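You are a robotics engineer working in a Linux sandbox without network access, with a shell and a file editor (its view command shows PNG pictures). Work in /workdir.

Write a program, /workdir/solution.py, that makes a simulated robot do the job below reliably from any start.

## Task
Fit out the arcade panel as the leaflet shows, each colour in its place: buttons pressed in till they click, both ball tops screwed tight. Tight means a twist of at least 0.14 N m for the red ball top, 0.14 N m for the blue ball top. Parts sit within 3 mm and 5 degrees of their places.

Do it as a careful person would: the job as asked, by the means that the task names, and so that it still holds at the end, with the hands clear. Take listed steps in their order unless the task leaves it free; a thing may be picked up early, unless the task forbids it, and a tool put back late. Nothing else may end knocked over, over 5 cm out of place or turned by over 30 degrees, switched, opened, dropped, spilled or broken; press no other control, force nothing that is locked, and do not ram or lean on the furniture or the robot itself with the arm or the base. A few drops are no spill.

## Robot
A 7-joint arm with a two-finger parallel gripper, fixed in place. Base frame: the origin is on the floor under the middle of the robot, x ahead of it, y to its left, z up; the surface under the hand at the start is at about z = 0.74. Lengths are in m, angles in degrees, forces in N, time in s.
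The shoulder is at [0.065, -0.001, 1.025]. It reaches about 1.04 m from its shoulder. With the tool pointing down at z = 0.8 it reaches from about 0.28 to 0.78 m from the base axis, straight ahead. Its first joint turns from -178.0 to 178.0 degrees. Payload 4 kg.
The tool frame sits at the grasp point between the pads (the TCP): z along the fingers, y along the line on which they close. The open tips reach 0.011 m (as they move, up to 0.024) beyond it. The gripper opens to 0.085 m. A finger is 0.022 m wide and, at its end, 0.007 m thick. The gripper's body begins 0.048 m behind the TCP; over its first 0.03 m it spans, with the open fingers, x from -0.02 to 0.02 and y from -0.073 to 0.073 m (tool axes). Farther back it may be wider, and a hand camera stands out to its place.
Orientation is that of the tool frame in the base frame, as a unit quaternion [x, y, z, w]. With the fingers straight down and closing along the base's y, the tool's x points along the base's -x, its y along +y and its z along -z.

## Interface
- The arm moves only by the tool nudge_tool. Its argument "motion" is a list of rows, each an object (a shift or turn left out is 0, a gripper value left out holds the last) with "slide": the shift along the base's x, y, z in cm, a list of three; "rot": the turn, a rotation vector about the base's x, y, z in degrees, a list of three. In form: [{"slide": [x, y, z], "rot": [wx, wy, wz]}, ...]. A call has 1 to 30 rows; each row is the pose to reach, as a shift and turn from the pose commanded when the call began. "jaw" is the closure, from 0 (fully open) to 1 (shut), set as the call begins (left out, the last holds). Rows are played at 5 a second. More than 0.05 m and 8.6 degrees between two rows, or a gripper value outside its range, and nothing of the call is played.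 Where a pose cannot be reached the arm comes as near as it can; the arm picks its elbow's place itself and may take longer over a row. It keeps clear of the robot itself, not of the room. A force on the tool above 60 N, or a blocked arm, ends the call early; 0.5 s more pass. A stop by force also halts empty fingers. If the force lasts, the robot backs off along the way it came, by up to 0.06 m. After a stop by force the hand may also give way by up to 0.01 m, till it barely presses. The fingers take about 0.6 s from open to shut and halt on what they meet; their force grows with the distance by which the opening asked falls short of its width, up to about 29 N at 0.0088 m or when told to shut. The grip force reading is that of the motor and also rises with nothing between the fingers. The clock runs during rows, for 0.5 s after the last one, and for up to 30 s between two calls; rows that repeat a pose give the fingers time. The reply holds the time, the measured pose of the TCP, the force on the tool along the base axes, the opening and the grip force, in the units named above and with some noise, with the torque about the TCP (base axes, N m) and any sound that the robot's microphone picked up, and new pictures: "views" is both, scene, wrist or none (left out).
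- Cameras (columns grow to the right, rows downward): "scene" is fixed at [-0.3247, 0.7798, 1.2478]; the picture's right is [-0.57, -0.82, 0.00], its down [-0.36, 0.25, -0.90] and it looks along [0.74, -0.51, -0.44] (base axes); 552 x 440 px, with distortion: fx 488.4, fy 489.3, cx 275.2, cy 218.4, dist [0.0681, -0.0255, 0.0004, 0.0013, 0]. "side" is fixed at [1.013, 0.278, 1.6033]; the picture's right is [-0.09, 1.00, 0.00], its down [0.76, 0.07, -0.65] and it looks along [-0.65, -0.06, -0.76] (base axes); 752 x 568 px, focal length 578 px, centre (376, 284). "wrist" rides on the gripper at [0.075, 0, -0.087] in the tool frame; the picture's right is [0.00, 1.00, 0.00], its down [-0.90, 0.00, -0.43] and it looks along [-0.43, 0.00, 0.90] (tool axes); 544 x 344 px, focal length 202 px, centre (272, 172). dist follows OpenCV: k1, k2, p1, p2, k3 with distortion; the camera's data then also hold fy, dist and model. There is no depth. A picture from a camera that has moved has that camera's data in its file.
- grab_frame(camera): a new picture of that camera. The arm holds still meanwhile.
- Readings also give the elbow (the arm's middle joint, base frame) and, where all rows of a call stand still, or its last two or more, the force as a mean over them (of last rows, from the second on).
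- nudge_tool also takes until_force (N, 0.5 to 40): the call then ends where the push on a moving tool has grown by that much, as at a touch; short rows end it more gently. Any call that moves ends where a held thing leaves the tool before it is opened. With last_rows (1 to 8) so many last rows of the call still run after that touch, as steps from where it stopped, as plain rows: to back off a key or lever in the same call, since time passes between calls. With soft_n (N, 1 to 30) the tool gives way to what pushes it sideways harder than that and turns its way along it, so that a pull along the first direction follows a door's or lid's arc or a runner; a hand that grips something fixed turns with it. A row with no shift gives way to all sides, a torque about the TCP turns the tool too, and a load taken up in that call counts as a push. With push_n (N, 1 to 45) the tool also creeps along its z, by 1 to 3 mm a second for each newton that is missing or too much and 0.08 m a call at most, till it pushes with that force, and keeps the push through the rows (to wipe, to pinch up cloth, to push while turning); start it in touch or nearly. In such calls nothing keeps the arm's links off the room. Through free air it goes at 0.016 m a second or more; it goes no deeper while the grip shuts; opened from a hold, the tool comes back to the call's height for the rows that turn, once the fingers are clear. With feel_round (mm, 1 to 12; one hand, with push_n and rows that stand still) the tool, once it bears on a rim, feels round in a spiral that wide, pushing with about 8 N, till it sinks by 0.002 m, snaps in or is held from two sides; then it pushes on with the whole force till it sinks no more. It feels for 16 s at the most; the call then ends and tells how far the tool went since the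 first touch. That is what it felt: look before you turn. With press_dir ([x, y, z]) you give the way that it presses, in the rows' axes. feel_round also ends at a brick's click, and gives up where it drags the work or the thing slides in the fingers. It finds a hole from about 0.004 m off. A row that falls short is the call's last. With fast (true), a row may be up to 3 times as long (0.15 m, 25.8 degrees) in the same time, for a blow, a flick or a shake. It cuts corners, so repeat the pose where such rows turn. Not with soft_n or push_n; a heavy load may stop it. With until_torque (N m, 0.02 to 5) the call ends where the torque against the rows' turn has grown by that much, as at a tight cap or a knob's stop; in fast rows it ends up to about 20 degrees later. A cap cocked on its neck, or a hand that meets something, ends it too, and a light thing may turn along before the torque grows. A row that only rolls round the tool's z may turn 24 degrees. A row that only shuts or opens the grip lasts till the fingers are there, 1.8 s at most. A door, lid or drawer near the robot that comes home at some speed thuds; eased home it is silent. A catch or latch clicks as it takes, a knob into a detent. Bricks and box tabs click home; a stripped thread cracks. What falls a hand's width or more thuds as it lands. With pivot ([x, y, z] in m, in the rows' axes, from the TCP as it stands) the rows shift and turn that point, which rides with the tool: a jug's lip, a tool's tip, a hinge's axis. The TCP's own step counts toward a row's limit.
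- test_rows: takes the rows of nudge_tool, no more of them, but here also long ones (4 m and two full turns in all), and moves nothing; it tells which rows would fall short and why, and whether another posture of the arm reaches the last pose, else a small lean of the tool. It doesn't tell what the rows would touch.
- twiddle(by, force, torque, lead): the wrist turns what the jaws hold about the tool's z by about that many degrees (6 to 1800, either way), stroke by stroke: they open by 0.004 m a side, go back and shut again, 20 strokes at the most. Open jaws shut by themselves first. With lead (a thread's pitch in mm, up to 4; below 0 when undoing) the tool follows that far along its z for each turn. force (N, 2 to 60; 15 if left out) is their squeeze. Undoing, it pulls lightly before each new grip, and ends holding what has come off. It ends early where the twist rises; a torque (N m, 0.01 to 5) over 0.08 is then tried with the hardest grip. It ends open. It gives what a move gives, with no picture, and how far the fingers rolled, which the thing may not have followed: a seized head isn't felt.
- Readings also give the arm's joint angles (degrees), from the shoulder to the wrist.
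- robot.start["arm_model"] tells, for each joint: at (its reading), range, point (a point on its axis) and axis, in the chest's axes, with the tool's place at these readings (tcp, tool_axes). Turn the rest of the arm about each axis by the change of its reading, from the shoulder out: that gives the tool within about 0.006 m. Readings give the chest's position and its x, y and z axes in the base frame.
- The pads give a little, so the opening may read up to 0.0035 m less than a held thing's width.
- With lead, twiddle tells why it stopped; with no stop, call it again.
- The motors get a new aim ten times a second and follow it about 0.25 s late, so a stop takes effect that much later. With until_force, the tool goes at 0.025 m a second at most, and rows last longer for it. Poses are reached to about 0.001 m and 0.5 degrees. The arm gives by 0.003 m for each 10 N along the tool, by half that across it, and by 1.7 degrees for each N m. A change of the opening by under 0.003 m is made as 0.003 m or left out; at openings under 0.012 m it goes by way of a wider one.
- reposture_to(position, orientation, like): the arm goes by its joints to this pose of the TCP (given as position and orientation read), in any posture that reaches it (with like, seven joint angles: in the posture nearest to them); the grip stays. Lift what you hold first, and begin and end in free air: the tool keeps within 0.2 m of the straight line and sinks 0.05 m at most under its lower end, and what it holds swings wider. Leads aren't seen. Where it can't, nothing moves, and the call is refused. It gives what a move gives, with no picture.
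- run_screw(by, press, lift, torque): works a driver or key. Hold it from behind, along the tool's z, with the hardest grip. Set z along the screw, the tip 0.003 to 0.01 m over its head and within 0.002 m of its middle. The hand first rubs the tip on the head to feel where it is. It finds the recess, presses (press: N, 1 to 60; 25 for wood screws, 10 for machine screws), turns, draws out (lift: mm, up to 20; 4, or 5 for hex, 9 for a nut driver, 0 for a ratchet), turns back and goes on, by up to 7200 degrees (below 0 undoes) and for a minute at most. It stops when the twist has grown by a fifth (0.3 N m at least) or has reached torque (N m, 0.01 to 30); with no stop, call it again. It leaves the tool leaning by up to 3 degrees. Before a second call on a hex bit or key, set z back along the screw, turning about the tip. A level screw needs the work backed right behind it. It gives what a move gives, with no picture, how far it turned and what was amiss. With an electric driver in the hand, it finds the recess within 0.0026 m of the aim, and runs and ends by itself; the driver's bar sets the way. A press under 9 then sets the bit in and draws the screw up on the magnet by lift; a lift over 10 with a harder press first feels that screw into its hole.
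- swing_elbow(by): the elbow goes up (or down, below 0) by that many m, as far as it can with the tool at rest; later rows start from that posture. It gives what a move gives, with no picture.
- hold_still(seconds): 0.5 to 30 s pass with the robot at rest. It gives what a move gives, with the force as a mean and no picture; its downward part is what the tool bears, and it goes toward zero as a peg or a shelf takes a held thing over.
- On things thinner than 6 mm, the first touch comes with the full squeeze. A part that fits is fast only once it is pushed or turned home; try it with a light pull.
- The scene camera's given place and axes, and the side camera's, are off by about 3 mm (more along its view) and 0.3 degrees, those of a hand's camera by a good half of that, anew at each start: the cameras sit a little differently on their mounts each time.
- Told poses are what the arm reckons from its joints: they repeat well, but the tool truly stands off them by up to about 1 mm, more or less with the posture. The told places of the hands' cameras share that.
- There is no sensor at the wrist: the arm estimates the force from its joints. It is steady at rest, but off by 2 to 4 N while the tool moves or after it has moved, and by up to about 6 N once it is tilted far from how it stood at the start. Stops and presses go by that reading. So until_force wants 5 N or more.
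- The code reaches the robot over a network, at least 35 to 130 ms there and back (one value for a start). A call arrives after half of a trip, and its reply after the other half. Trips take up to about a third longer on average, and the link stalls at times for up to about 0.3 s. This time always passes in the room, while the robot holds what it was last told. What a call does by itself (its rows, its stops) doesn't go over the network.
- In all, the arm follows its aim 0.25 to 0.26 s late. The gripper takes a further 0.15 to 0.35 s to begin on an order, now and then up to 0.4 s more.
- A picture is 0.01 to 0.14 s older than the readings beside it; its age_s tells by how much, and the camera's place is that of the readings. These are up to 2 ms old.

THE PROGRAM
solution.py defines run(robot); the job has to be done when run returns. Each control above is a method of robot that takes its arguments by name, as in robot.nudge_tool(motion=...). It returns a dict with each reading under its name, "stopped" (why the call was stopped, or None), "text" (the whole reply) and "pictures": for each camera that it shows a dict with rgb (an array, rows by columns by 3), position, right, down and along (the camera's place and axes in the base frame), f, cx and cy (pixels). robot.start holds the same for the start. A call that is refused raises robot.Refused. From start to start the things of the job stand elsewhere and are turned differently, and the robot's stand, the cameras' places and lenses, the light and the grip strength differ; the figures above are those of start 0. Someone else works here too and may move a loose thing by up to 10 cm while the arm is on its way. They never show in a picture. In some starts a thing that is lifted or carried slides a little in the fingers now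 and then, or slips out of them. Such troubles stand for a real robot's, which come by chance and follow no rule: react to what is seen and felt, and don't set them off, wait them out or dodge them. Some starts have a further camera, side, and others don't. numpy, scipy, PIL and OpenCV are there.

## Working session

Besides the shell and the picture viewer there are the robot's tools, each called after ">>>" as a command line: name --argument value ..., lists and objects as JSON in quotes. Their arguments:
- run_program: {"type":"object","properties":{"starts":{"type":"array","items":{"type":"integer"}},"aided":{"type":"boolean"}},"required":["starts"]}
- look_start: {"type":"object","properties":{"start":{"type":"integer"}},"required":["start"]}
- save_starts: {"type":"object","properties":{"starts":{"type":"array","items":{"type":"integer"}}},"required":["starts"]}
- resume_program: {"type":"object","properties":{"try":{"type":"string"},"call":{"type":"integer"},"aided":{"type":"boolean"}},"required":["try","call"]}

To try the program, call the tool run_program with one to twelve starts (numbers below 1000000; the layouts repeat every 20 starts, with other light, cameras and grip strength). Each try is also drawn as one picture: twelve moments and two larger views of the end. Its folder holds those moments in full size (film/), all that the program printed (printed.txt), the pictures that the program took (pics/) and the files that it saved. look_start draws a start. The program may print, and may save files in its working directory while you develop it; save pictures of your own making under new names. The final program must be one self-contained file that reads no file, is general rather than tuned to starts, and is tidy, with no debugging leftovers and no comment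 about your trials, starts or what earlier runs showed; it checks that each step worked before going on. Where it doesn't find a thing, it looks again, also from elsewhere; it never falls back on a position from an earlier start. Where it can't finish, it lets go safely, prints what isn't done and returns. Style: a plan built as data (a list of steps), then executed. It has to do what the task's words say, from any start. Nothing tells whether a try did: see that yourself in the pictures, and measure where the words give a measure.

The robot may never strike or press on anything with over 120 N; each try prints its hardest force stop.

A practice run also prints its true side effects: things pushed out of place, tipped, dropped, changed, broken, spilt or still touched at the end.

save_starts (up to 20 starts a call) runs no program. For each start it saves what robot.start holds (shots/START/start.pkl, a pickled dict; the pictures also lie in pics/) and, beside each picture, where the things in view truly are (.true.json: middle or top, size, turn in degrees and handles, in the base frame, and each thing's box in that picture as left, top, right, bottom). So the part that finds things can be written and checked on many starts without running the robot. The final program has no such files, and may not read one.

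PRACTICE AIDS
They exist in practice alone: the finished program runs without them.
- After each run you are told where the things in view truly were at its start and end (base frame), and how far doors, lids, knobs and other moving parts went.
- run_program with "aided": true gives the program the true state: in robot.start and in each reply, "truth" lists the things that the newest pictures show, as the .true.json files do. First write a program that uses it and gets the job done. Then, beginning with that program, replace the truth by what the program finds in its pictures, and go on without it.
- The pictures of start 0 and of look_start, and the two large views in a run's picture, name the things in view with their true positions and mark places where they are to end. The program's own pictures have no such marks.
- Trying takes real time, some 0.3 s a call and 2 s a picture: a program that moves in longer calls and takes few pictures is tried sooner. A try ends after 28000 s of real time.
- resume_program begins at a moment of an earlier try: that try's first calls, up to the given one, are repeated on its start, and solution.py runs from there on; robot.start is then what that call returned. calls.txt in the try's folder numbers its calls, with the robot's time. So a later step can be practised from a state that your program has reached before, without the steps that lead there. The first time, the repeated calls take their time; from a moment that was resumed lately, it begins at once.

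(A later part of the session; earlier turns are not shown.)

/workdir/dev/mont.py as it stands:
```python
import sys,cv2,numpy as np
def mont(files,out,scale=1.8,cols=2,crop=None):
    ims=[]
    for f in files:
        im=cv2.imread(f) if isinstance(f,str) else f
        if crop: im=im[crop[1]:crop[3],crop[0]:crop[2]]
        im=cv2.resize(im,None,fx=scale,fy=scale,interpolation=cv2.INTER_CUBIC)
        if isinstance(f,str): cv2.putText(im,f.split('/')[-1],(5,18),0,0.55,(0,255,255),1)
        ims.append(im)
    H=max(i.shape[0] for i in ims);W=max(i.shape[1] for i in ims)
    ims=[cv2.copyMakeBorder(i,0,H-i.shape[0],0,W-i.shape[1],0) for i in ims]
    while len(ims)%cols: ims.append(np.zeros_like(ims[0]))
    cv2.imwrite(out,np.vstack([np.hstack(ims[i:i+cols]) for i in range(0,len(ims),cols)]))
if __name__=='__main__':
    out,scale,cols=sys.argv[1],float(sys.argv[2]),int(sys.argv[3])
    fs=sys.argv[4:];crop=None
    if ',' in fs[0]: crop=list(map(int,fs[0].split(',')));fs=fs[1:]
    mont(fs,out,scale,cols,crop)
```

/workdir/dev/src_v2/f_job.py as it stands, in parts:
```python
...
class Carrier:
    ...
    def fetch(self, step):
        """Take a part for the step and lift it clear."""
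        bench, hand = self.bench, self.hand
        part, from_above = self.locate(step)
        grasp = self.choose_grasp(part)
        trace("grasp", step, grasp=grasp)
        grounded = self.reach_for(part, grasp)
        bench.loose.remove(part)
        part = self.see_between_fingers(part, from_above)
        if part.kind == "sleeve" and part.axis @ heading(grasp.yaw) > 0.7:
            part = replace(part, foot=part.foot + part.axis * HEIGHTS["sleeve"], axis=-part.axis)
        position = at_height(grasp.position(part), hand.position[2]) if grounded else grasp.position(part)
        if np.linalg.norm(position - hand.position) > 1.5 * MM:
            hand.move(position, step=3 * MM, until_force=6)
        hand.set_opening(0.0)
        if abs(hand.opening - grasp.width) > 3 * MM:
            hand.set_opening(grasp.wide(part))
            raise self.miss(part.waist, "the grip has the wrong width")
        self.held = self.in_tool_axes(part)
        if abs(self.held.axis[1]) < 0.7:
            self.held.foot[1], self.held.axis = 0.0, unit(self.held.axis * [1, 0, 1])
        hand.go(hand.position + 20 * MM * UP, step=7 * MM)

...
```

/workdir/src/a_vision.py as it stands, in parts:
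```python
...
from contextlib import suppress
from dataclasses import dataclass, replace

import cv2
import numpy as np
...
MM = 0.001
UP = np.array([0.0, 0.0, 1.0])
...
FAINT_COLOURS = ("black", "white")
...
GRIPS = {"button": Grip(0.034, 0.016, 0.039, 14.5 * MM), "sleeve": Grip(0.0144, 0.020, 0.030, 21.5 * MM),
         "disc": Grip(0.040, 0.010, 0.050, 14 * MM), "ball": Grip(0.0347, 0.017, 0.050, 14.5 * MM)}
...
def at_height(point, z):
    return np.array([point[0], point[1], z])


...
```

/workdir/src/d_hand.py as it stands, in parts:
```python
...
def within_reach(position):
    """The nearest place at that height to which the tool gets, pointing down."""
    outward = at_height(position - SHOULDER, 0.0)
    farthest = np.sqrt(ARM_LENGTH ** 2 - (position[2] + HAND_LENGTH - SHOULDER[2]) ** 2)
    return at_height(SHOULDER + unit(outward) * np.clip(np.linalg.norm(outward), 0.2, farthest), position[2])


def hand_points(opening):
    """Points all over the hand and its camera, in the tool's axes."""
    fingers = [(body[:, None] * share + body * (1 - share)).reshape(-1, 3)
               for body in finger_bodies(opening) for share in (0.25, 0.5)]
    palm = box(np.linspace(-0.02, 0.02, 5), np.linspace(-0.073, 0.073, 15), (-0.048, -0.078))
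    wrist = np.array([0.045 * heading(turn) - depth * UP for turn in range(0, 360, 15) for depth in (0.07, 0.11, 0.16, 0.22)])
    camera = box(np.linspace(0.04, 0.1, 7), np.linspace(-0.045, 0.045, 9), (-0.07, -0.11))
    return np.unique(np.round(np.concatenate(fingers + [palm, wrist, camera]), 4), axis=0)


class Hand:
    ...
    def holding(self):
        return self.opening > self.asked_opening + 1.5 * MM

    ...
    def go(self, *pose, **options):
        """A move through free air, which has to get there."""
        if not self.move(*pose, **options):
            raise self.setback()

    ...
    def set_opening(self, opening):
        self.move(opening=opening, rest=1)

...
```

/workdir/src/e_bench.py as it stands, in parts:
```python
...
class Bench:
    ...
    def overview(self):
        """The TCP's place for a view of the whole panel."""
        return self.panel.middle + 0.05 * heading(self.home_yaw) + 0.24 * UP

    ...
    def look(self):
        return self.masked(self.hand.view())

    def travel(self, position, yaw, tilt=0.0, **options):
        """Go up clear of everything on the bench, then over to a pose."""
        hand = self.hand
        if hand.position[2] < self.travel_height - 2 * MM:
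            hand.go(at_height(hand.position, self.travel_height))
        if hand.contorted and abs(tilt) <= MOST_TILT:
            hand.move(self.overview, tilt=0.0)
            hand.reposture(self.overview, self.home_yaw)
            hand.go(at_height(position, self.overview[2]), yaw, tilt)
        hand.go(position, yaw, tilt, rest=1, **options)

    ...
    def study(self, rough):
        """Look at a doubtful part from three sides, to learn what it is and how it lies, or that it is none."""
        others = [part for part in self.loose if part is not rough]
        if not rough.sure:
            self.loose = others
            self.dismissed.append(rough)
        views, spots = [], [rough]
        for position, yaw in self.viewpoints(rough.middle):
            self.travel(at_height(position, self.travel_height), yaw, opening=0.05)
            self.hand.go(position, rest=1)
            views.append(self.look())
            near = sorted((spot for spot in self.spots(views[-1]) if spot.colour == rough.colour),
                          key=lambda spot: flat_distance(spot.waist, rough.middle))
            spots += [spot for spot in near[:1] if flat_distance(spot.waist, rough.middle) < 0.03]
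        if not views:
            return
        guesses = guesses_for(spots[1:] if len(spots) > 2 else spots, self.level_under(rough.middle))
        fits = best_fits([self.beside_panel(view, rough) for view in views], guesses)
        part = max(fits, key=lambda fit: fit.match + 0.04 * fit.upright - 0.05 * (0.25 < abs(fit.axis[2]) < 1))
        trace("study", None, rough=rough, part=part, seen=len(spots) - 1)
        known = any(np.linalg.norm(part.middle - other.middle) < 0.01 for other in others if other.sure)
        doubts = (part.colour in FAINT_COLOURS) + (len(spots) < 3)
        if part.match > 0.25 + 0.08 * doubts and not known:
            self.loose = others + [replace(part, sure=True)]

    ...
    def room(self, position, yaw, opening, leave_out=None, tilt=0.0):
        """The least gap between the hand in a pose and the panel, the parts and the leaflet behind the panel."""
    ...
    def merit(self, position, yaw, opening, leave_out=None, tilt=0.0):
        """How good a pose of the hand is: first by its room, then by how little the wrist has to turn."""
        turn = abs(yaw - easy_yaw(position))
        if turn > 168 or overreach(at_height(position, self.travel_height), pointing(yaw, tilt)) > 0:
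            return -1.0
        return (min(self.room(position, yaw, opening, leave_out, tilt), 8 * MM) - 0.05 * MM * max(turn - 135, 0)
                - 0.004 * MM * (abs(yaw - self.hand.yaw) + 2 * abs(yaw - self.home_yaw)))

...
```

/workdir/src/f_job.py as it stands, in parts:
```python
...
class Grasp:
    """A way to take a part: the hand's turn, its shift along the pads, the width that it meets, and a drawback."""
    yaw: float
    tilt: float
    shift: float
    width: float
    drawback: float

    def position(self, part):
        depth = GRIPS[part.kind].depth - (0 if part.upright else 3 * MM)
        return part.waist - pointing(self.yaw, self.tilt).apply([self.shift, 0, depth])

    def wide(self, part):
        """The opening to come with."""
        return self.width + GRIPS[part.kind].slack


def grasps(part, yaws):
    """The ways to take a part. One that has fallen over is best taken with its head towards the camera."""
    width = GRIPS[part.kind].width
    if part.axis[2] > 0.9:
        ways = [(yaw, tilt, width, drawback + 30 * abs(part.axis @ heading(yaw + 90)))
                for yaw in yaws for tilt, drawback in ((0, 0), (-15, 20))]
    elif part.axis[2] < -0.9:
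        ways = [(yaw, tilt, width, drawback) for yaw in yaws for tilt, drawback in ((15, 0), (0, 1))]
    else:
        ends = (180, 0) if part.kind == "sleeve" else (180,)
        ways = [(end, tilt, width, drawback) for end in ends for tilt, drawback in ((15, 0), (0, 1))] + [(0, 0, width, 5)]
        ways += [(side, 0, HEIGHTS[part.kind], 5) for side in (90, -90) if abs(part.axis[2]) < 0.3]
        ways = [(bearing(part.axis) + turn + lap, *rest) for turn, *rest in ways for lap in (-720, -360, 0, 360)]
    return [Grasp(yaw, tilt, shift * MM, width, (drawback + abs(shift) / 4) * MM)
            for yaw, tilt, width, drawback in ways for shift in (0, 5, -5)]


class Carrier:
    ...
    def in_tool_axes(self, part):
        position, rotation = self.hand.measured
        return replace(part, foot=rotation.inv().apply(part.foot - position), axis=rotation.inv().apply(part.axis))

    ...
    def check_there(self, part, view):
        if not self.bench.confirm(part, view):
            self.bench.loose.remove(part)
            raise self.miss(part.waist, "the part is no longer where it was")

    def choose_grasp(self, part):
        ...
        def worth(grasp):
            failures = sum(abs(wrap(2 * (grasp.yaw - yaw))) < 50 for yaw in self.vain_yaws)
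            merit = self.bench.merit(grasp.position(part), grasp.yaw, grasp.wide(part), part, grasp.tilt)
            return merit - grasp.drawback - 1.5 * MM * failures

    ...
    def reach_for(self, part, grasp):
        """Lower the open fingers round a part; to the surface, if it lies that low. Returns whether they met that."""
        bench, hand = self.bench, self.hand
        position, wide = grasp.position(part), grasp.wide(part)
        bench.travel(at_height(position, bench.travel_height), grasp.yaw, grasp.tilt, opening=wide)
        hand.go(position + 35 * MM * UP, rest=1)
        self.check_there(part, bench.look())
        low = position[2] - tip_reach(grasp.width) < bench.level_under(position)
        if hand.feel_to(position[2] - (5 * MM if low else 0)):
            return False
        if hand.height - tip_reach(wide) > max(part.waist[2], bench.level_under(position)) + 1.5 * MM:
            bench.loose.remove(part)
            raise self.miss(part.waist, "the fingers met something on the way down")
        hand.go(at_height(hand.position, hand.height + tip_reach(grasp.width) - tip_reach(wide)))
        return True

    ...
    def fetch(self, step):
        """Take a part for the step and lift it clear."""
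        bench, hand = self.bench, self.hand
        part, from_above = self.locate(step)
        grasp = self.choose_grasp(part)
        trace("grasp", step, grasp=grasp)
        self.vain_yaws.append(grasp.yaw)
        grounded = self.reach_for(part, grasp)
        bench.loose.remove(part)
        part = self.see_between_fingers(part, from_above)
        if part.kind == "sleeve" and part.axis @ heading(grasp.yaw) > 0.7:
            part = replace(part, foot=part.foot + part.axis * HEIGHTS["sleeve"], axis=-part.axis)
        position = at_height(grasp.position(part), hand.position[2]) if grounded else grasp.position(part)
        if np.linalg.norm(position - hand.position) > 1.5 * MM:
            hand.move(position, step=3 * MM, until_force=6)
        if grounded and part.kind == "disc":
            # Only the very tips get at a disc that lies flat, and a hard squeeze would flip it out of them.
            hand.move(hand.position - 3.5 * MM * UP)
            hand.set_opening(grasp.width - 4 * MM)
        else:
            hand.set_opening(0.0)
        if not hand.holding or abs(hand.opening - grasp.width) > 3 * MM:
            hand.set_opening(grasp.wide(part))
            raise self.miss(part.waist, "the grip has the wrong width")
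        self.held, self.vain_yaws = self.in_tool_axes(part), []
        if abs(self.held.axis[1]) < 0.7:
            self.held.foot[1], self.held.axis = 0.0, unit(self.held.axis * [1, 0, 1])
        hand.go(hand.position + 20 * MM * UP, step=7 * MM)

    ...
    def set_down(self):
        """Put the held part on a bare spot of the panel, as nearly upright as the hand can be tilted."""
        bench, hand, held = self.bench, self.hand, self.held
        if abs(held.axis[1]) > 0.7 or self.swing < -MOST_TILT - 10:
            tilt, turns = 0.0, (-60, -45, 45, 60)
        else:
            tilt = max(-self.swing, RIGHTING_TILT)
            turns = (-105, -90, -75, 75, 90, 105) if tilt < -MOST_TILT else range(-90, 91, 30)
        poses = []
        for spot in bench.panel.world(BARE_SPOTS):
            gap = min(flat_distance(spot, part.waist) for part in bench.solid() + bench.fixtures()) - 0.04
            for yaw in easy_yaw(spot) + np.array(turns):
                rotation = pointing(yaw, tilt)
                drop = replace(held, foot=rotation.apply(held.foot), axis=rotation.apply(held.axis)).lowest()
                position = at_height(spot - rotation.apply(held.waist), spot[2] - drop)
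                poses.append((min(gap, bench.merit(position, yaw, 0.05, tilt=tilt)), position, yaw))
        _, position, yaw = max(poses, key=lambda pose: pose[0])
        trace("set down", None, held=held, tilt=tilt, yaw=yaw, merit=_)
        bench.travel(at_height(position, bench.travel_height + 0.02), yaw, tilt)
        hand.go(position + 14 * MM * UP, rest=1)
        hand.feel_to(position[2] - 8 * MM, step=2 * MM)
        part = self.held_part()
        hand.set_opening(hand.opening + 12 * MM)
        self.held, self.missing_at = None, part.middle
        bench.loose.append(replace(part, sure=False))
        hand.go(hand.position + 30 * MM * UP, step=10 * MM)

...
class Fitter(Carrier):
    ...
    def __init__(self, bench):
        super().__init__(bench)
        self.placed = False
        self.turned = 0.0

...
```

```bash
cd /workdir; ls runs | tail -12; ls runs/018*; d=$(ls -d runs/018*48* | head -1); echo $d; grep -n -B14 -A6 "60 N" $d/log.txt | cut -c1-260 | head -90
```

```text
013_start956
014_start37
015_start37
016_start37
017_start43
017_start44
017_start45
017_start46
018_start47
018_start48
018_start49
018_start50
runs/018_start47:
cal.pkl
calls.txt
film
film.png
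log.txt
pics
printed.txt
shots.pkl
solution.py

runs/018_start48:
cal.pkl
calls.txt
film
film.png
log.txt
pics
printed.txt
shots.pkl
solution.py

runs/018_start49:
cal.pkl
calls.txt
film
film.png
log.txt
pics
printed.txt
shots.pkl
solution.py

runs/018_start50:
cal.pkl
calls.txt
film
film.png
log.txt
pics
printed.txt
shots.pkl
solution.py
runs/018_start48
147-c100 nudge t163.8 [279.2  93.5 311.2] y-168 o49.9 F [-0.4, -0.3, 0.4] Tz -0.05 j3 12   
148-c101 nudge t165.4 [277.9  93.6 160.9] y-168 o49.9 F [0.0, -1.3, -0.1] Tz 0.08 j3 11 {'jaw': 0.4117647058823529}  
149-c102 nudge t166.5 [279.9  93.7  75. ] y-168 o49.9 F [0.2, -0.7, -0.1] Tz 0.12 j3 10   
150-c103 picture #29
151-c104 nudge t167.6 [279.9  93.8 162. ] y-168 o49.6 F [-0.8, -1.3, -0.2] Tz 0.18 j3 10   
152-c105 nudge t171.7 [313.5  78.5 161.6] y-33 o49.9 F [-0.2, -0.9, 0.3] Tz 0.07 j3 -23 {'jaw': 0.4117647058823529}  
153-c106 nudge t172.7 [313.5  78.5 161.4] y-33 o49.6 F [-0.1, -0.9, 0.2] Tz 0.08 j3 -23   
154-c107 picture #30
155-T study  rough=<red button [262.6  68.5  -2.4] ax[  0   0 100] m0.62 > part=<red button [268.4  58.1  14.8] ax[19 97 13] m0.70 > seen=3
156-c108 nudge t179.2 [280.1  40.8 161.6] y-101 o49.9 F [-0.2, -0.9, -0.5] Tz 0.03 j3 -7 {'jaw': 0.4117647058823529}  
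157-c109 picture #31
158-T A  part=<red button [268.4  58.1  14.8] ax[19 97 13] m0.70 sure> moved=[ 0.1 -0.1  0. ] share=0.7695 colours={'red'}
159-T grasp red button at player 2 back 3 grasp=Grasp(yaw=-101.30735847744904, tilt=0, shift=0.005, width=0.034, drawback=0.0022500000000000003)
160-c110 nudge t180.6 [260.4  70.8 161.6] y-101 o49.6 F [-0.5, -0.9, 0.0] Tz -0.01 j3 -8 {'jaw': 0.4117647058823529}  
161:c111 nudge t181.8 [261.   71.1  90.6] y-101 o49.9 F [-0.8, -0.9, 2.7] Tz 0.1 j3 -7  stopped in row 4: the force on the tool passed its limit at 60 N (the readings are from after the stop); the c {'stops so far': '1, the hardest at 60 N', 'stopped in row 4'
162:P red button at player 2 back 3: a move ended early (stopped in row 4: the force on the tool passed its limit at 60 N (the readings are from after the stop))
163-c112 picture #32
164-T setback red button at player 2 back 3 view=#32
165:c113 nudge t183.0 [260.1  71.2 160.5] y-101 o49.6 F [0.4, 0.6, -1.0] Tz 0.04 j3 -8   {'stops so far': '1, the hardest at 60 N'}
166:c114 nudge t183.9 [279.2  41.1 161.2] y-101 o49.6 F [-0.3, -1.5, 0.5] Tz 0.02 j3 -8 {'jaw': 0.4117647058823529}  {'stops so far': '1, the hardest at 60 N'}
167-c115 picture #33
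168-T A  part=<red button [268.6  58.1  14.8] ax[19 97 13] m0.70 sure> moved=[-0. -0.  0.] share=0.7630 colours={'red'}
169-T grasp red button at player 2 back 3 grasp=Grasp(yaw=-101.30735847744904, tilt=0, shift=0.005, width=0.034, drawback=0.0022500000000000003)
170:c116 nudge t185.4 [259.4  70.8 160.8] y-101 o49.6 F [0.0, -0.5, 0.0] Tz 0.07 j3 -8 {'jaw': 0.4117647058823529}  {'stops so far': '1, the hardest at 60 N'}
171:c117 nudge t186.8 [253.8  68.8  78.1] y-101 o59.2 F [-11.4, -0.6, 25.6] Tz 0.23 j3 -9   {'stops so far': '1, the hardest at 60 N'}
172-c118 picture #34
173-T A  part=<red button [268.6  58.1  14.8] ax[19 97 13] m0.70 sure> moved=[0.7 1.8 0. ] share=0.6444 colours={'red'}
174:c119 nudge t187.9 [262.3  71.1  66. ] y-101 o51.8 F [0.7, -3.3, 4.1] Tz 0.07 j3 -8 {'until_force': 6} stopped in row 2: the force on the tool changed by as much as was asked; the commanded pose now lies on the ro {'stops so far': '1, the hardest at 60 N', 
175-P red button at player 2 back 3: the fingers met something on the way down
176-c120 picture #35
177-T setback red button at player 2 back 3 view=#35
178:c121 nudge t190.2 [259.6  71.3 159.7] y-101 o49.9 F [0.3, -0.8, 0.7] Tz 0.05 j3 -9   {'stops so far': '1, the hardest at 60 N'}
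179:c122 nudge t192.7 [245.   52.  268.3] y-168 o49.9 F [-0.2, -1.6, 0.5] Tz 0.05 j3 6 {'jaw': 0.4117647058823529}  {'stops so far': '1, the hardest at 60 N'}
180-c123 picture #36
181:c124 nudge t197.2 [268.3  38.7 160.8] y56 o49.9 F [-1.5, -1.0, 1.0] Tz 0.15 j3 38 {'jaw': 0.4117647058823529}  {'stops so far': '1, the hardest at 60 N'}
182:c125 nudge t198.3 [268.4  38.6  74.5] y56 o49.9 F [-0.6, -1.2, -1.1] Tz 0.08 j3 34   {'stops so far': '1, the hardest at 60 N'}
183-c126 picture #37
184:c127 nudge t199.4 [267.9  38.6 161.1] y56 o49.9 F [0.4, -1.0, -0.1] Tz 0.01 j3 38   {'stops so far': '1, the hardest at 60 N'}
185:c128 nudge t201.5 [ -0.7 105.9 310.7] y56 o49.9 F [-1.2, -2.0, -0.8] Tz 0.1 j3 38   {'stops so far': '1, the hardest at 60 N'}
186:c129 repos t210.0 [ -0.8 105.6 310.3] y-135 o49.9 F [-1.2, -1.2, -0.5] Tz 0.16 j3 0   {'stops so far': '1, the hardest at 60 N'}
187:c130 nudge t211.0 [ -0.2 106.6 310.2] y-135 o49.9 F [-0.3, -0.3, -0.4] Tz -0.06 j3 0   {'stops so far': '1, the hardest at 60 N'}
188:c131 nudge t212.9 [299.9 124.5 309.1] y-168 o49.9 F [-1.0, -0.2, -0.1] Tz 0.08 j3 10   {'stops so far': '1, the hardest at 60 N'}
189:c132 nudge t214.5 [299.1 124.7 161.3] y-168 o49.9 F [0.0, -0.3, -0.7] Tz 0.02 j3 9 {'jaw': 0.4117647058823529}  {'stops so far': '1, the hardest at 60 N'}
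190:c133 nudge t215.4 [299.1 124.7 161.5] y-168 o49.9 F [-0.2, -0.3, -0.6] Tz 0.02 j3 9   {'stops so far': '1, the hardest at 60 N'}
191-c134 picture #38
192:c135 nudge t219.7 [312.5  79.1 160.7] y-33 o49.9 F [-1.1, -0.4, -0.6] Tz 0.11 j3 -24 {'jaw': 0.4117647058823529}  {'stops so far': '1, the hardest at 60 N'}
193:c136 nudge t220.7 [312.4  79.3 160.8] y-33 o49.9 F [-1.2, -0.3, -0.6] Tz 0.11 j3 -24   {'stops so far': '1, the hardest at 60 N'}
194-c137 picture #39
195-T study  rough=<red button [262.   68.5  -2.4] ax[  0   0 100] m0.40 > part=<red button [268.2  58.2  15.2] ax[19 97 13] m0.69 > seen=3
196:c138 nudge t226.6 [279.4  41.9 160.8] y-101 o49.9 F [-0.4, -0.3, -1.0] Tz 0.09 j3 -6 {'jaw': 0.4117647058823529}  {'stops so far': '1, the hardest at 60 N'}
197-c139 picture #40
198-T A  part=<red button [268.2  58.2  15.2] ax[19 97 13] m0.69 sure> moved=[ 0.  -0.4  0. ] share=0.7794 colours={'red'}
199-T grasp red button at player 2 back 3 grasp=Grasp(yaw=-101.09200537026271, tilt=0, shift=0.005, width=0.034, drawback=0.0022500000000000003)
200:c140 nudge t228.1 [259.8  71.3 160.1] y-101 o49.9 F [-0.9, 0.0, 0.9] Tz 0.0 j3 -6 {'jaw': 0.4117647058823529}  {'stops so far': '1, the hardest at 60 N'}
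201:c141 nudge t229.5 [254.6  69.   77.8] y-100 o59.2 F [-10.0, 2.2, 10.7] Tz 0.21 j3 -7   {'stops so far': '1, the hardest at 60 N'}
202-c142 picture #41
203-T A  part=<red button [268.5  58.   15.2] ax[19 97 13] m0.69 sure> moved=[1.4 1.6 0. ] share=0.5514 colours={'red'}
204:c143 nudge t230.6 [263.6  71.1  65.9] y-101 o54.7 F [0.3, -2.0, 4.5] Tz 0.11 j3 -6 {'until_force': 6} stopped in row 2: the force on the tool changed by as much as was asked; the commanded pose now lies on the ro {'stops so far': '1, the hardest at 60 N', 
205-P red button at player 2 back 3: the fingers met something on the way down
206-c144 picture #42
207-T setback red button at player 2 back 3 view=#42
208:c145 nudge t233.3 [259.8  71.4 159.8] y-101 o49.6 F [-1.0, -1.1, -0.2] Tz 0.02 j3 -7   {'stops so far': '1, the hardest at 60 N'}
209:c146 nudge t235.8 [245.4  52.  268.9] y-167 o49.6 F [-0.8, -0.6, -0.6] Tz 0.09 j3 8 {'jaw': 0.4117647058823529}  {'stops so far': '1, the hardest at 60 N'}
210-c147 picture #43
211:c148 nudge t240.3 [267.9  39.  160.9] y57 o49.6 F [-0.6, -0.3, -0.1] Tz 0.23 j3 40 {'jaw': 0.4117647058823529}  {'stops so far': '1, the hardest at 60 N'}
212:c149 nudge t241.4 [267.9  38.9  74.5] y57 o49.6 F [0.2, -0.7, -0.4] Tz 0.12 j3 36   {'stops so far': '1, the hardest at 60 N'}
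213-c150 picture #44
214:c151 nudge t242.6 [268.   39.  160.6] y57 o49.6 F [-0.4, -1.4, -0.4] Tz 0.0 j3 39   {'stops so far': '1, the hardest at 60 N'}
215:c152 nudge t245.2 [  0.3 106.1 310.1] y57 o49.6 F [-0.4, -1.6, 0.1] Tz 0.04 j3 40   {'stops so far': '1, the hardest at 60 N'}
216:c153 repos t254.4 [ -0.5 106.4 310. ] y-135 o49.6 F [-0.7, -0.4, -0.3] Tz 0.02 j3 2   {'stops so far': '1, the hardest at 60 N'}
217:c154 nudge t255.4 [ -0.4 106.3 309.9] y-135 o49.6 F [-1.5, -1.1, -0.4] Tz 0.06 j3 2   {'stops so far': '1, the hardest at 60 N'}
218:c155 nudge t257.3 [299.4 124.  309.6] y-168 o49.6 F [-0.6, -0.6, 0.6] Tz 0.06 j3 11   {'stops so far': '1, the hardest at 60 N'}
219:c156 nudge t258.9 [298.8 124.3 161. ] y-168 o49.6 F [-0.3, 0.2, -0.1] Tz 0.02 j3 10 {'jaw': 0.4117647058823529}  {'stops so far': '1, the hardest at 60 N'}
220:c157 nudge t259.8 [298.9 124.2 161.3] y-168 o49.6 F [-0.4, 0.2, -0.1] Tz 0.02 j3 10   {'stops so far': '1, the hardest at 60 N'}
221-c158 picture #45
222:c159 nudge t264.1 [312.5  78.3 160.9] y-33 o49.6 F [-0.6, 0.1, -0.3] Tz 0.15 j3 -24 {'jaw': 0.4117647058823529}  {'stops so far': '1, the hardest at 60 N'}
223:c160 nudge t265.1 [312.4  78.5 161.1] y-34 o49.6 F [-0.5, 0.1, -0.3] Tz 0.15 j3 -24   {'stops so far': '1, the hardest at 60 N'}
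224-c161 picture #46
225-T study  rough=<red button [262.   68.7  -2.4] ax[  0   0 100] m0.41 > part=<red button [268.1  58.1  15.4] ax[20 97 13] m0.69 > seen=3
226:c162 nudge t271.4 [279.4  40.9 161.1] y-102 o49.6 F [-0.3, 0.0, -0.6] Tz -0.01 j3 -7 {'jaw': 0.4117647058823529}  {'stops so far': '1, the hardest at 60 N'}
227-c163 picture #47
228-T A  part=<red button [268.1  58.1  15.4] ax[20 97 13] m0.69 sure> moved=[ 0.2 -0.3  0. ] share=0.7633 colours={'red'}
229-T grasp red button at player 2 back 3 grasp=Grasp(yaw=-101.60019683482005, tilt=0, shift=0.005, width=0.034, drawback=0.0022500000000000003)
230:c164 nudge t272.6 [259.8  70.1 160.8] y-101 o49.6 F [0.0, -1.0, -0.2] Tz 0.24 j3 -7 {'jaw': 0.4117647058823529}  {'stops so far': '1, the hardest at 60 N'}
231:c165 nudge t273.9 [260.3  70.5  90.6] y-101 o49.6 F [-0.2, -0.6, 0.2] Tz 0.14 j3 -7  stopped in row 4: the force on the tool passed its limit at 60 N (the readings are from after the stop); the c {'stops so far': '2, the hardest at 60 N', 'stopped in row 4
232:P red button at player 2 back 3: a move ended early (stopped in row 4: the force on the tool passed its limit at 60 N (the readings are from after the stop))
233-c166 picture #48
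234-T setback red button at player 2 back 3 view=#48
235:c167 nudge t275.1 [259.9  70.4 161. ] y-101 o49.6 F [-0.8, -0.5, 0.3] Tz 0.07 j3 -7   {'stops so far': '2, the hardest at 60 N'}
236:c168 nudge t276.1 [279.2  40.9 161.3] y-102 o49.6 F [-1.1, -0.7, -0.2] Tz 0.09 j3 -7 {'jaw': 0.4117647058823529}  {'stops so far': '2, the hardest at 60 N'}
```

```bash
cd /workdir; cat dev/x2.py; cat dev/lib.py
```

```text
# experiment: drop parts on purpose, to practise the recovery
def _truth(bench, word):
    r = bench.robot.grab_frame(camera="scene")
    out = [(t['name'], np.round(_b(t.get('middle', t.get('top'))), 0).tolist(), t.get('size'), t.get('turn')) for t in (r.get('truth') or []) if word in t['name']]
    return out
def _run(robot):
    import os
    rng = np.random.default_rng(int.from_bytes(os.urandom(4), 'little'))
    bench = Bench(robot); fitter = Fitter(bench); hand = bench.hand
    bench.take_stock(); trace("stock", None, bench=bench)
    plan = build_plan()
    steps = [plan[i] for i in sorted(rng.choice(13, 2, replace=False))] + plan[13:17]
    fetch = fitter.fetch
    try:
        for step in steps:
            armed = [True]
            def dropping(step):
                fetch(step)
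                if armed[0]:
                    armed[0] = False
                    share = rng.choice([0, rng.uniform(0, 1), rng.uniform(0, 1)])
                    start = hand.position
                    hand.go(at_height(start, bench.travel_height if share else rng.uniform(start[2], bench.travel_height)))
                    goal = at_height(bench.panel.world(step.place), hand.position[2])
                    hand.go(hand.position + share * 0.9 * (goal - hand.position), tilt=rng.uniform(-8, 15))
                    hand.move(hand.position + share * 0.1 * (goal - hand.position), opening=0.05, step=0.012, rest=2)
                    hand.move(opening=0.0, tilt=0.0, rest=3)
                    print('DROP', step, 'at', _b(hand.position), hand.sounds[-1:])
            fitter.fetch = dropping
            try: fitter.carry_out(step)
            except Impasse as e: print('IMPASSE', e); fitter.withdraw(); fitter.missing_at = None
    finally:
        fitter.withdraw()
import sys,pickle,glob
exec(''.join(open(f).read() for f in sorted(glob.glob('/workdir/src/[a-y]_*.py'))))
from mont import mont
from geo import B,toB
np.set_printoptions(suppress=True,precision=2,linewidth=200)
def shots(run): return pickle.load(open(f'/workdir/runs/{run}/shots.pkl','rb'))
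def draw(view,fits,k=5,half=45,centre=None):
    c=view.project(fits[0][1]+fits[0][2]*0.014) if centre is None else centre
    x0,y0=int(c[0]-half),int(c[1]-half)
    M=np.float32([[k,0,-x0*k+(k-1)/2],[0,k,-y0*k+(k-1)/2]])
    im=cv2.warpAffine(np.ascontiguousarray(view.rgb[:,:,::-1]),M,(2*half*k,2*half*k),flags=cv2.INTER_CUBIC)
    for kind,foot,axis in fits:
        P,_=silhouette(view,kind,foot,axis); px=view.project(P)
        for p,ok in zip(px,view.shows(px)):
            q=M@[p[0],p[1],1]; cv2.circle(im,(int(round(q[0])),int(round(q[1]))),1,(0,255,0) if ok else (0,0,255),-1)
    return im
def wv(s,mount=np.zeros(6)): return wrist_view(s['pic'],np.array(s['position']),Rotation.from_quat(s['orientation']),s['opening'],mount)
def showmask(v):
    im=v.rgb[:,:,::-1].copy(); im[v.free==0]=(im[v.free==0]*0.6+np.array([60,0,60])).astype(np.uint8); return im
T_={'blue':[(0,0),(300,71)],'yellow':[(-300,1),(300,1)],'purple':[(-370,1),(370,141)],'white':[(-300,71),(370,71)],'red':[(-370,71),(300,141)],'orange':[(-300,141)],'green':[(-370,141),(370,1)]}
items=[(c,'button',B(u/1e3,w/1e3,.757)) for c,ps in T_.items() for u,w in ps]+[('black','sleeve',B(s*.089,0,.763)) for s in(1,-1)]+[('black','disc',B(s*.155,0,.773)) for s in(1,-1)]+[('red','ball',B(-.221,0,.763)),('blue','ball',B(.221,0,.763))]
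def hideholes(v,panel):
    v.hide([rings('disc',panel.world(h))[0]*0.8+0.2*panel.world(h) for h in HOLES.values()]+[np.vstack([rings('sleeve',panel.world(h,z))[0] for z in(0,.008)]) for h in SHAFTS.values()],1)
```

```bash
cd /workdir; grep -h "T study" runs/01[78]*/log.txt | grep -E "seen=[01]" | sed -e 's/T study  rough=//' | awk '{print}' | sed -E 's/.*part=//' | sort -k1,2 | awk '{m=$0; sub(/.* m/,"",m); if (m+0>0.3) print}' | cut -c1-110 | head -60
```

```text
<black disc [-176.3  114.7   69.9] ax[  0   0 100] m0.56 > seen=1
<black disc [-178.6  114.7   70.4] ax[  0   0 100] m0.51 > seen=1
<black disc [-179.7  115.    70.3] ax[  0   0 100] m0.54 > seen=1
<black disc [-181.1   85.1   70.1] ax[  0   0 100] m0.41 > seen=1
<black disc [-181.2  114.8   70.3] ax[  0   0 100] m0.56 > seen=1
<black disc [-181.8  114.9   69.8] ax[  0   0 100] m0.58 > seen=1
<black sleeve [-101.3    5.9   19.8] ax[-72  69  -3] m0.31 > seen=0
<black sleeve [-127.8   19.8    7.3] ax[70 71 -2] m0.61 > seen=1
<black sleeve [-135.9   20.3    3.2] ax[-97  23  11] m0.31 > seen=0
<black sleeve [-161.6  -35.4   18.1] ax[-71  70  -2] m0.33 > seen=0
<black sleeve [-167.3   86.    61.3] ax[56 83 -4] m0.37 > seen=1
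<black sleeve [-168.5   19.4    7.2] ax[-71  70   3] m0.36 > seen=0
<black sleeve [-169.    19.3    6.5] ax[-72  70   4] m0.35 > seen=0
<black sleeve [-169.9   19.1    7.2] ax[-70  71   0] m0.35 > seen=0
<black sleeve [-173.6  107.5   85.4] ax[18 98  2] m0.32 > seen=1
<black sleeve [-176.6   19.2    8. ] ax[-71  70  -2] m0.31 > seen=0
<black sleeve [-178.3  -17.    17.6] ax[-71  71   1] m0.40 > seen=0
<black sleeve [-192.   147.8   68.9] ax[100   6   5] m0.31 > seen=1
<black sleeve [-300.6  -15.4   20.8] ax[-76  64 -13] m0.32 > seen=0
<black sleeve [-337.5  -31.3    0.6] ax[-70  69  20] m0.36 > seen=0
<black sleeve [-358.1  271.4    0.3] ax[-71  71   0] m0.40 > seen=1
<black sleeve [-378.5  -19.6   17.7] ax[-74  67  -8] m0.35 > seen=0
<black sleeve [-378.8  -20.6   16.5] ax[-69  72   4] m0.36 > seen=0
<black sleeve [-380.1  -17.5   20. ] ax[-77  62 -17] m0.33 > seen=0
<black sleeve [-381.3  -18.8   17.2] ax[-73  68  -4] m0.33 > seen=0
<black sleeve [-404.3   57.6    8.6] ax[71 70 -4] m0.37 > seen=0
<black sleeve [-427.3  203.     2.9] ax[70 71  4] m0.34 > seen=0
<black sleeve [128.5 360.6   0.4] ax[-70  71   6] m0.53 > seen=0
<black sleeve [378.   54.4   6.1] ax[ -4 100  -3] m0.34 > seen=0
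<black sleeve [417.  226.1  -0.1] ax[70 71 10] m0.43 > seen=0
<black sleeve [420.  211.    5.9] ax[  0   0 100] m0.32 > seen=0
```

```bash
cd /workdir; cp -r src dev/src_v3; python3 - <<'EOF'
import re
def sub(f,a,b,n=1):
    s=open(f).read(); assert s.count(a)==n,(f,a,s.count(a)); open(f,'w').write(s.replace(a,b))
sub('src/e_bench.py',"""        if part.match > 0.25 + 0.08 * doubts and not known:""","""        if part.match > 0.25 + 0.08 * doubts and not known and (len(spots) > 1 or part.colour not in FAINT_COLOURS):""")
sub('src/e_bench.py',"""            hand.go(at_height(position, self.overview[2]), yaw, tilt)
""","""            hand.go(within_reach(at_height(position, self.overview[2])), yaw)
""")
sub('src/e_bench.py',"""        return (min(self.room(position, yaw, opening, leave_out, tilt), 8 * MM) - 0.05 * MM * max(turn - 135, 0)
                - 0.004 * MM * (abs(yaw - self.hand.yaw) + 2 * abs(yaw - self.home_yaw)))""",
"""        room = self.room(position, yaw, opening, leave_out, tilt)
        return (min(room, 8 * MM, 4 * room) - 0.05 * MM * max(turn - 135, 0)
                - 0.004 * MM * (abs(yaw - self.hand.yaw) + 2 * abs(yaw - self.home_yaw)))""")
sub('src/d_hand.py',"self.asked_opening + 1.5 * MM","self.asked_opening + 0.9 * MM")
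sub('src/d_hand.py',"def hand_points(opening):","@lru_cache\ndef hand_points(opening):")
sub('src/a_vision.py',"from dataclasses import dataclass, replace\n","from dataclasses import dataclass, replace\nfrom functools import lru_cache\n")
sub('src/f_job.py','''    """A way to take a part: the hand's turn, its shift along the pads, the width that it meets, and a drawback."""
    yaw: float
    tilt: float
    shift: float
    width: float
    drawback: float
''','''    """A way to take a part: the hand's turn, its shift along the pads, the width that it meets, the opening that it
    comes with, and a drawback."""
    yaw: float
    tilt: float
    shift: float
    width: float
    wide: float
    drawback: float
''')
sub('src/f_job.py','''
    def wide(self, part):
        """The opening to come with."""
        return self.width + GRIPS[part.kind].slack
''','')
sub('src/f_job.py','''    return [Grasp(yaw, tilt, shift * MM, width, (drawback + abs(shift) / 4) * MM)
            for yaw, tilt, width, drawback in ways for shift in (0, 5, -5)]''','''    return [Grasp(yaw, tilt, shift * MM, width, width + slack, (drawback + abs(shift) / 4 + tightness) * MM)
            for yaw, tilt, width, drawback in ways for shift in (0, 5, -5)
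            for slack, tightness in ((GRIPS[part.kind].slack, 0), (6 * MM, 8))]''')
s=open('src/f_job.py').read(); s=s.replace('grasp.wide(part)','grasp.wide'); open('src/f_job.py','w').write(s)
sub('src/f_job.py','''        hand.go(position + 35 * MM * UP, rest=1)
        self.check_there(part, bench.look())
''','''        if bench.room(position + 35 * MM * UP, grasp.yaw, wide, part, grasp.tilt) > 2 * MM:
            hand.go(position + 35 * MM * UP, rest=1)
            self.check_there(part, bench.look())
''')
sub('src/f_job.py','''            hand.set_opening(grasp.width - 4 * MM)
''','''            hand.set_opening(grasp.width - (3 + len(self.vain_yaws) // 2 % 2) * MM)
''')
sub('src/f_job.py','''        self.held, self.vain_yaws = self.in_tool_axes(part), []
''','''        self.held = self.in_tool_axes(part)
''')
sub('src/f_job.py','''        self.placed = False
        for _ in range(12):''','''        self.placed, self.vain_yaws = False, []
        for _ in range(12):''')
sub('src/f_job.py','''        self.held, self.missing_at = None, part.middle
''','''        self.held, self.missing_at, self.vain_yaws = None, part.middle, []
''')
EOF
grep -n "vain_yaws" src/*.py; dev/build.sh
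```

```text
src/f_job.py:71:        self.vain_yaws = []
src/f_job.py:103:            failures = sum(abs(wrap(2 * (grasp.yaw - yaw))) < 50 for yaw in self.vain_yaws)
src/f_job.py:159:        self.vain_yaws.append(grasp.yaw)
src/f_job.py:171:            hand.set_opening(grasp.width - (3 + len(self.vain_yaws) // 2 % 2) * MM)
src/f_job.py:219:        self.held, self.missing_at, self.vain_yaws = None, part.middle, []
src/f_job.py:410:        self.placed, self.vain_yaws = False, []
1590 solution.py
```

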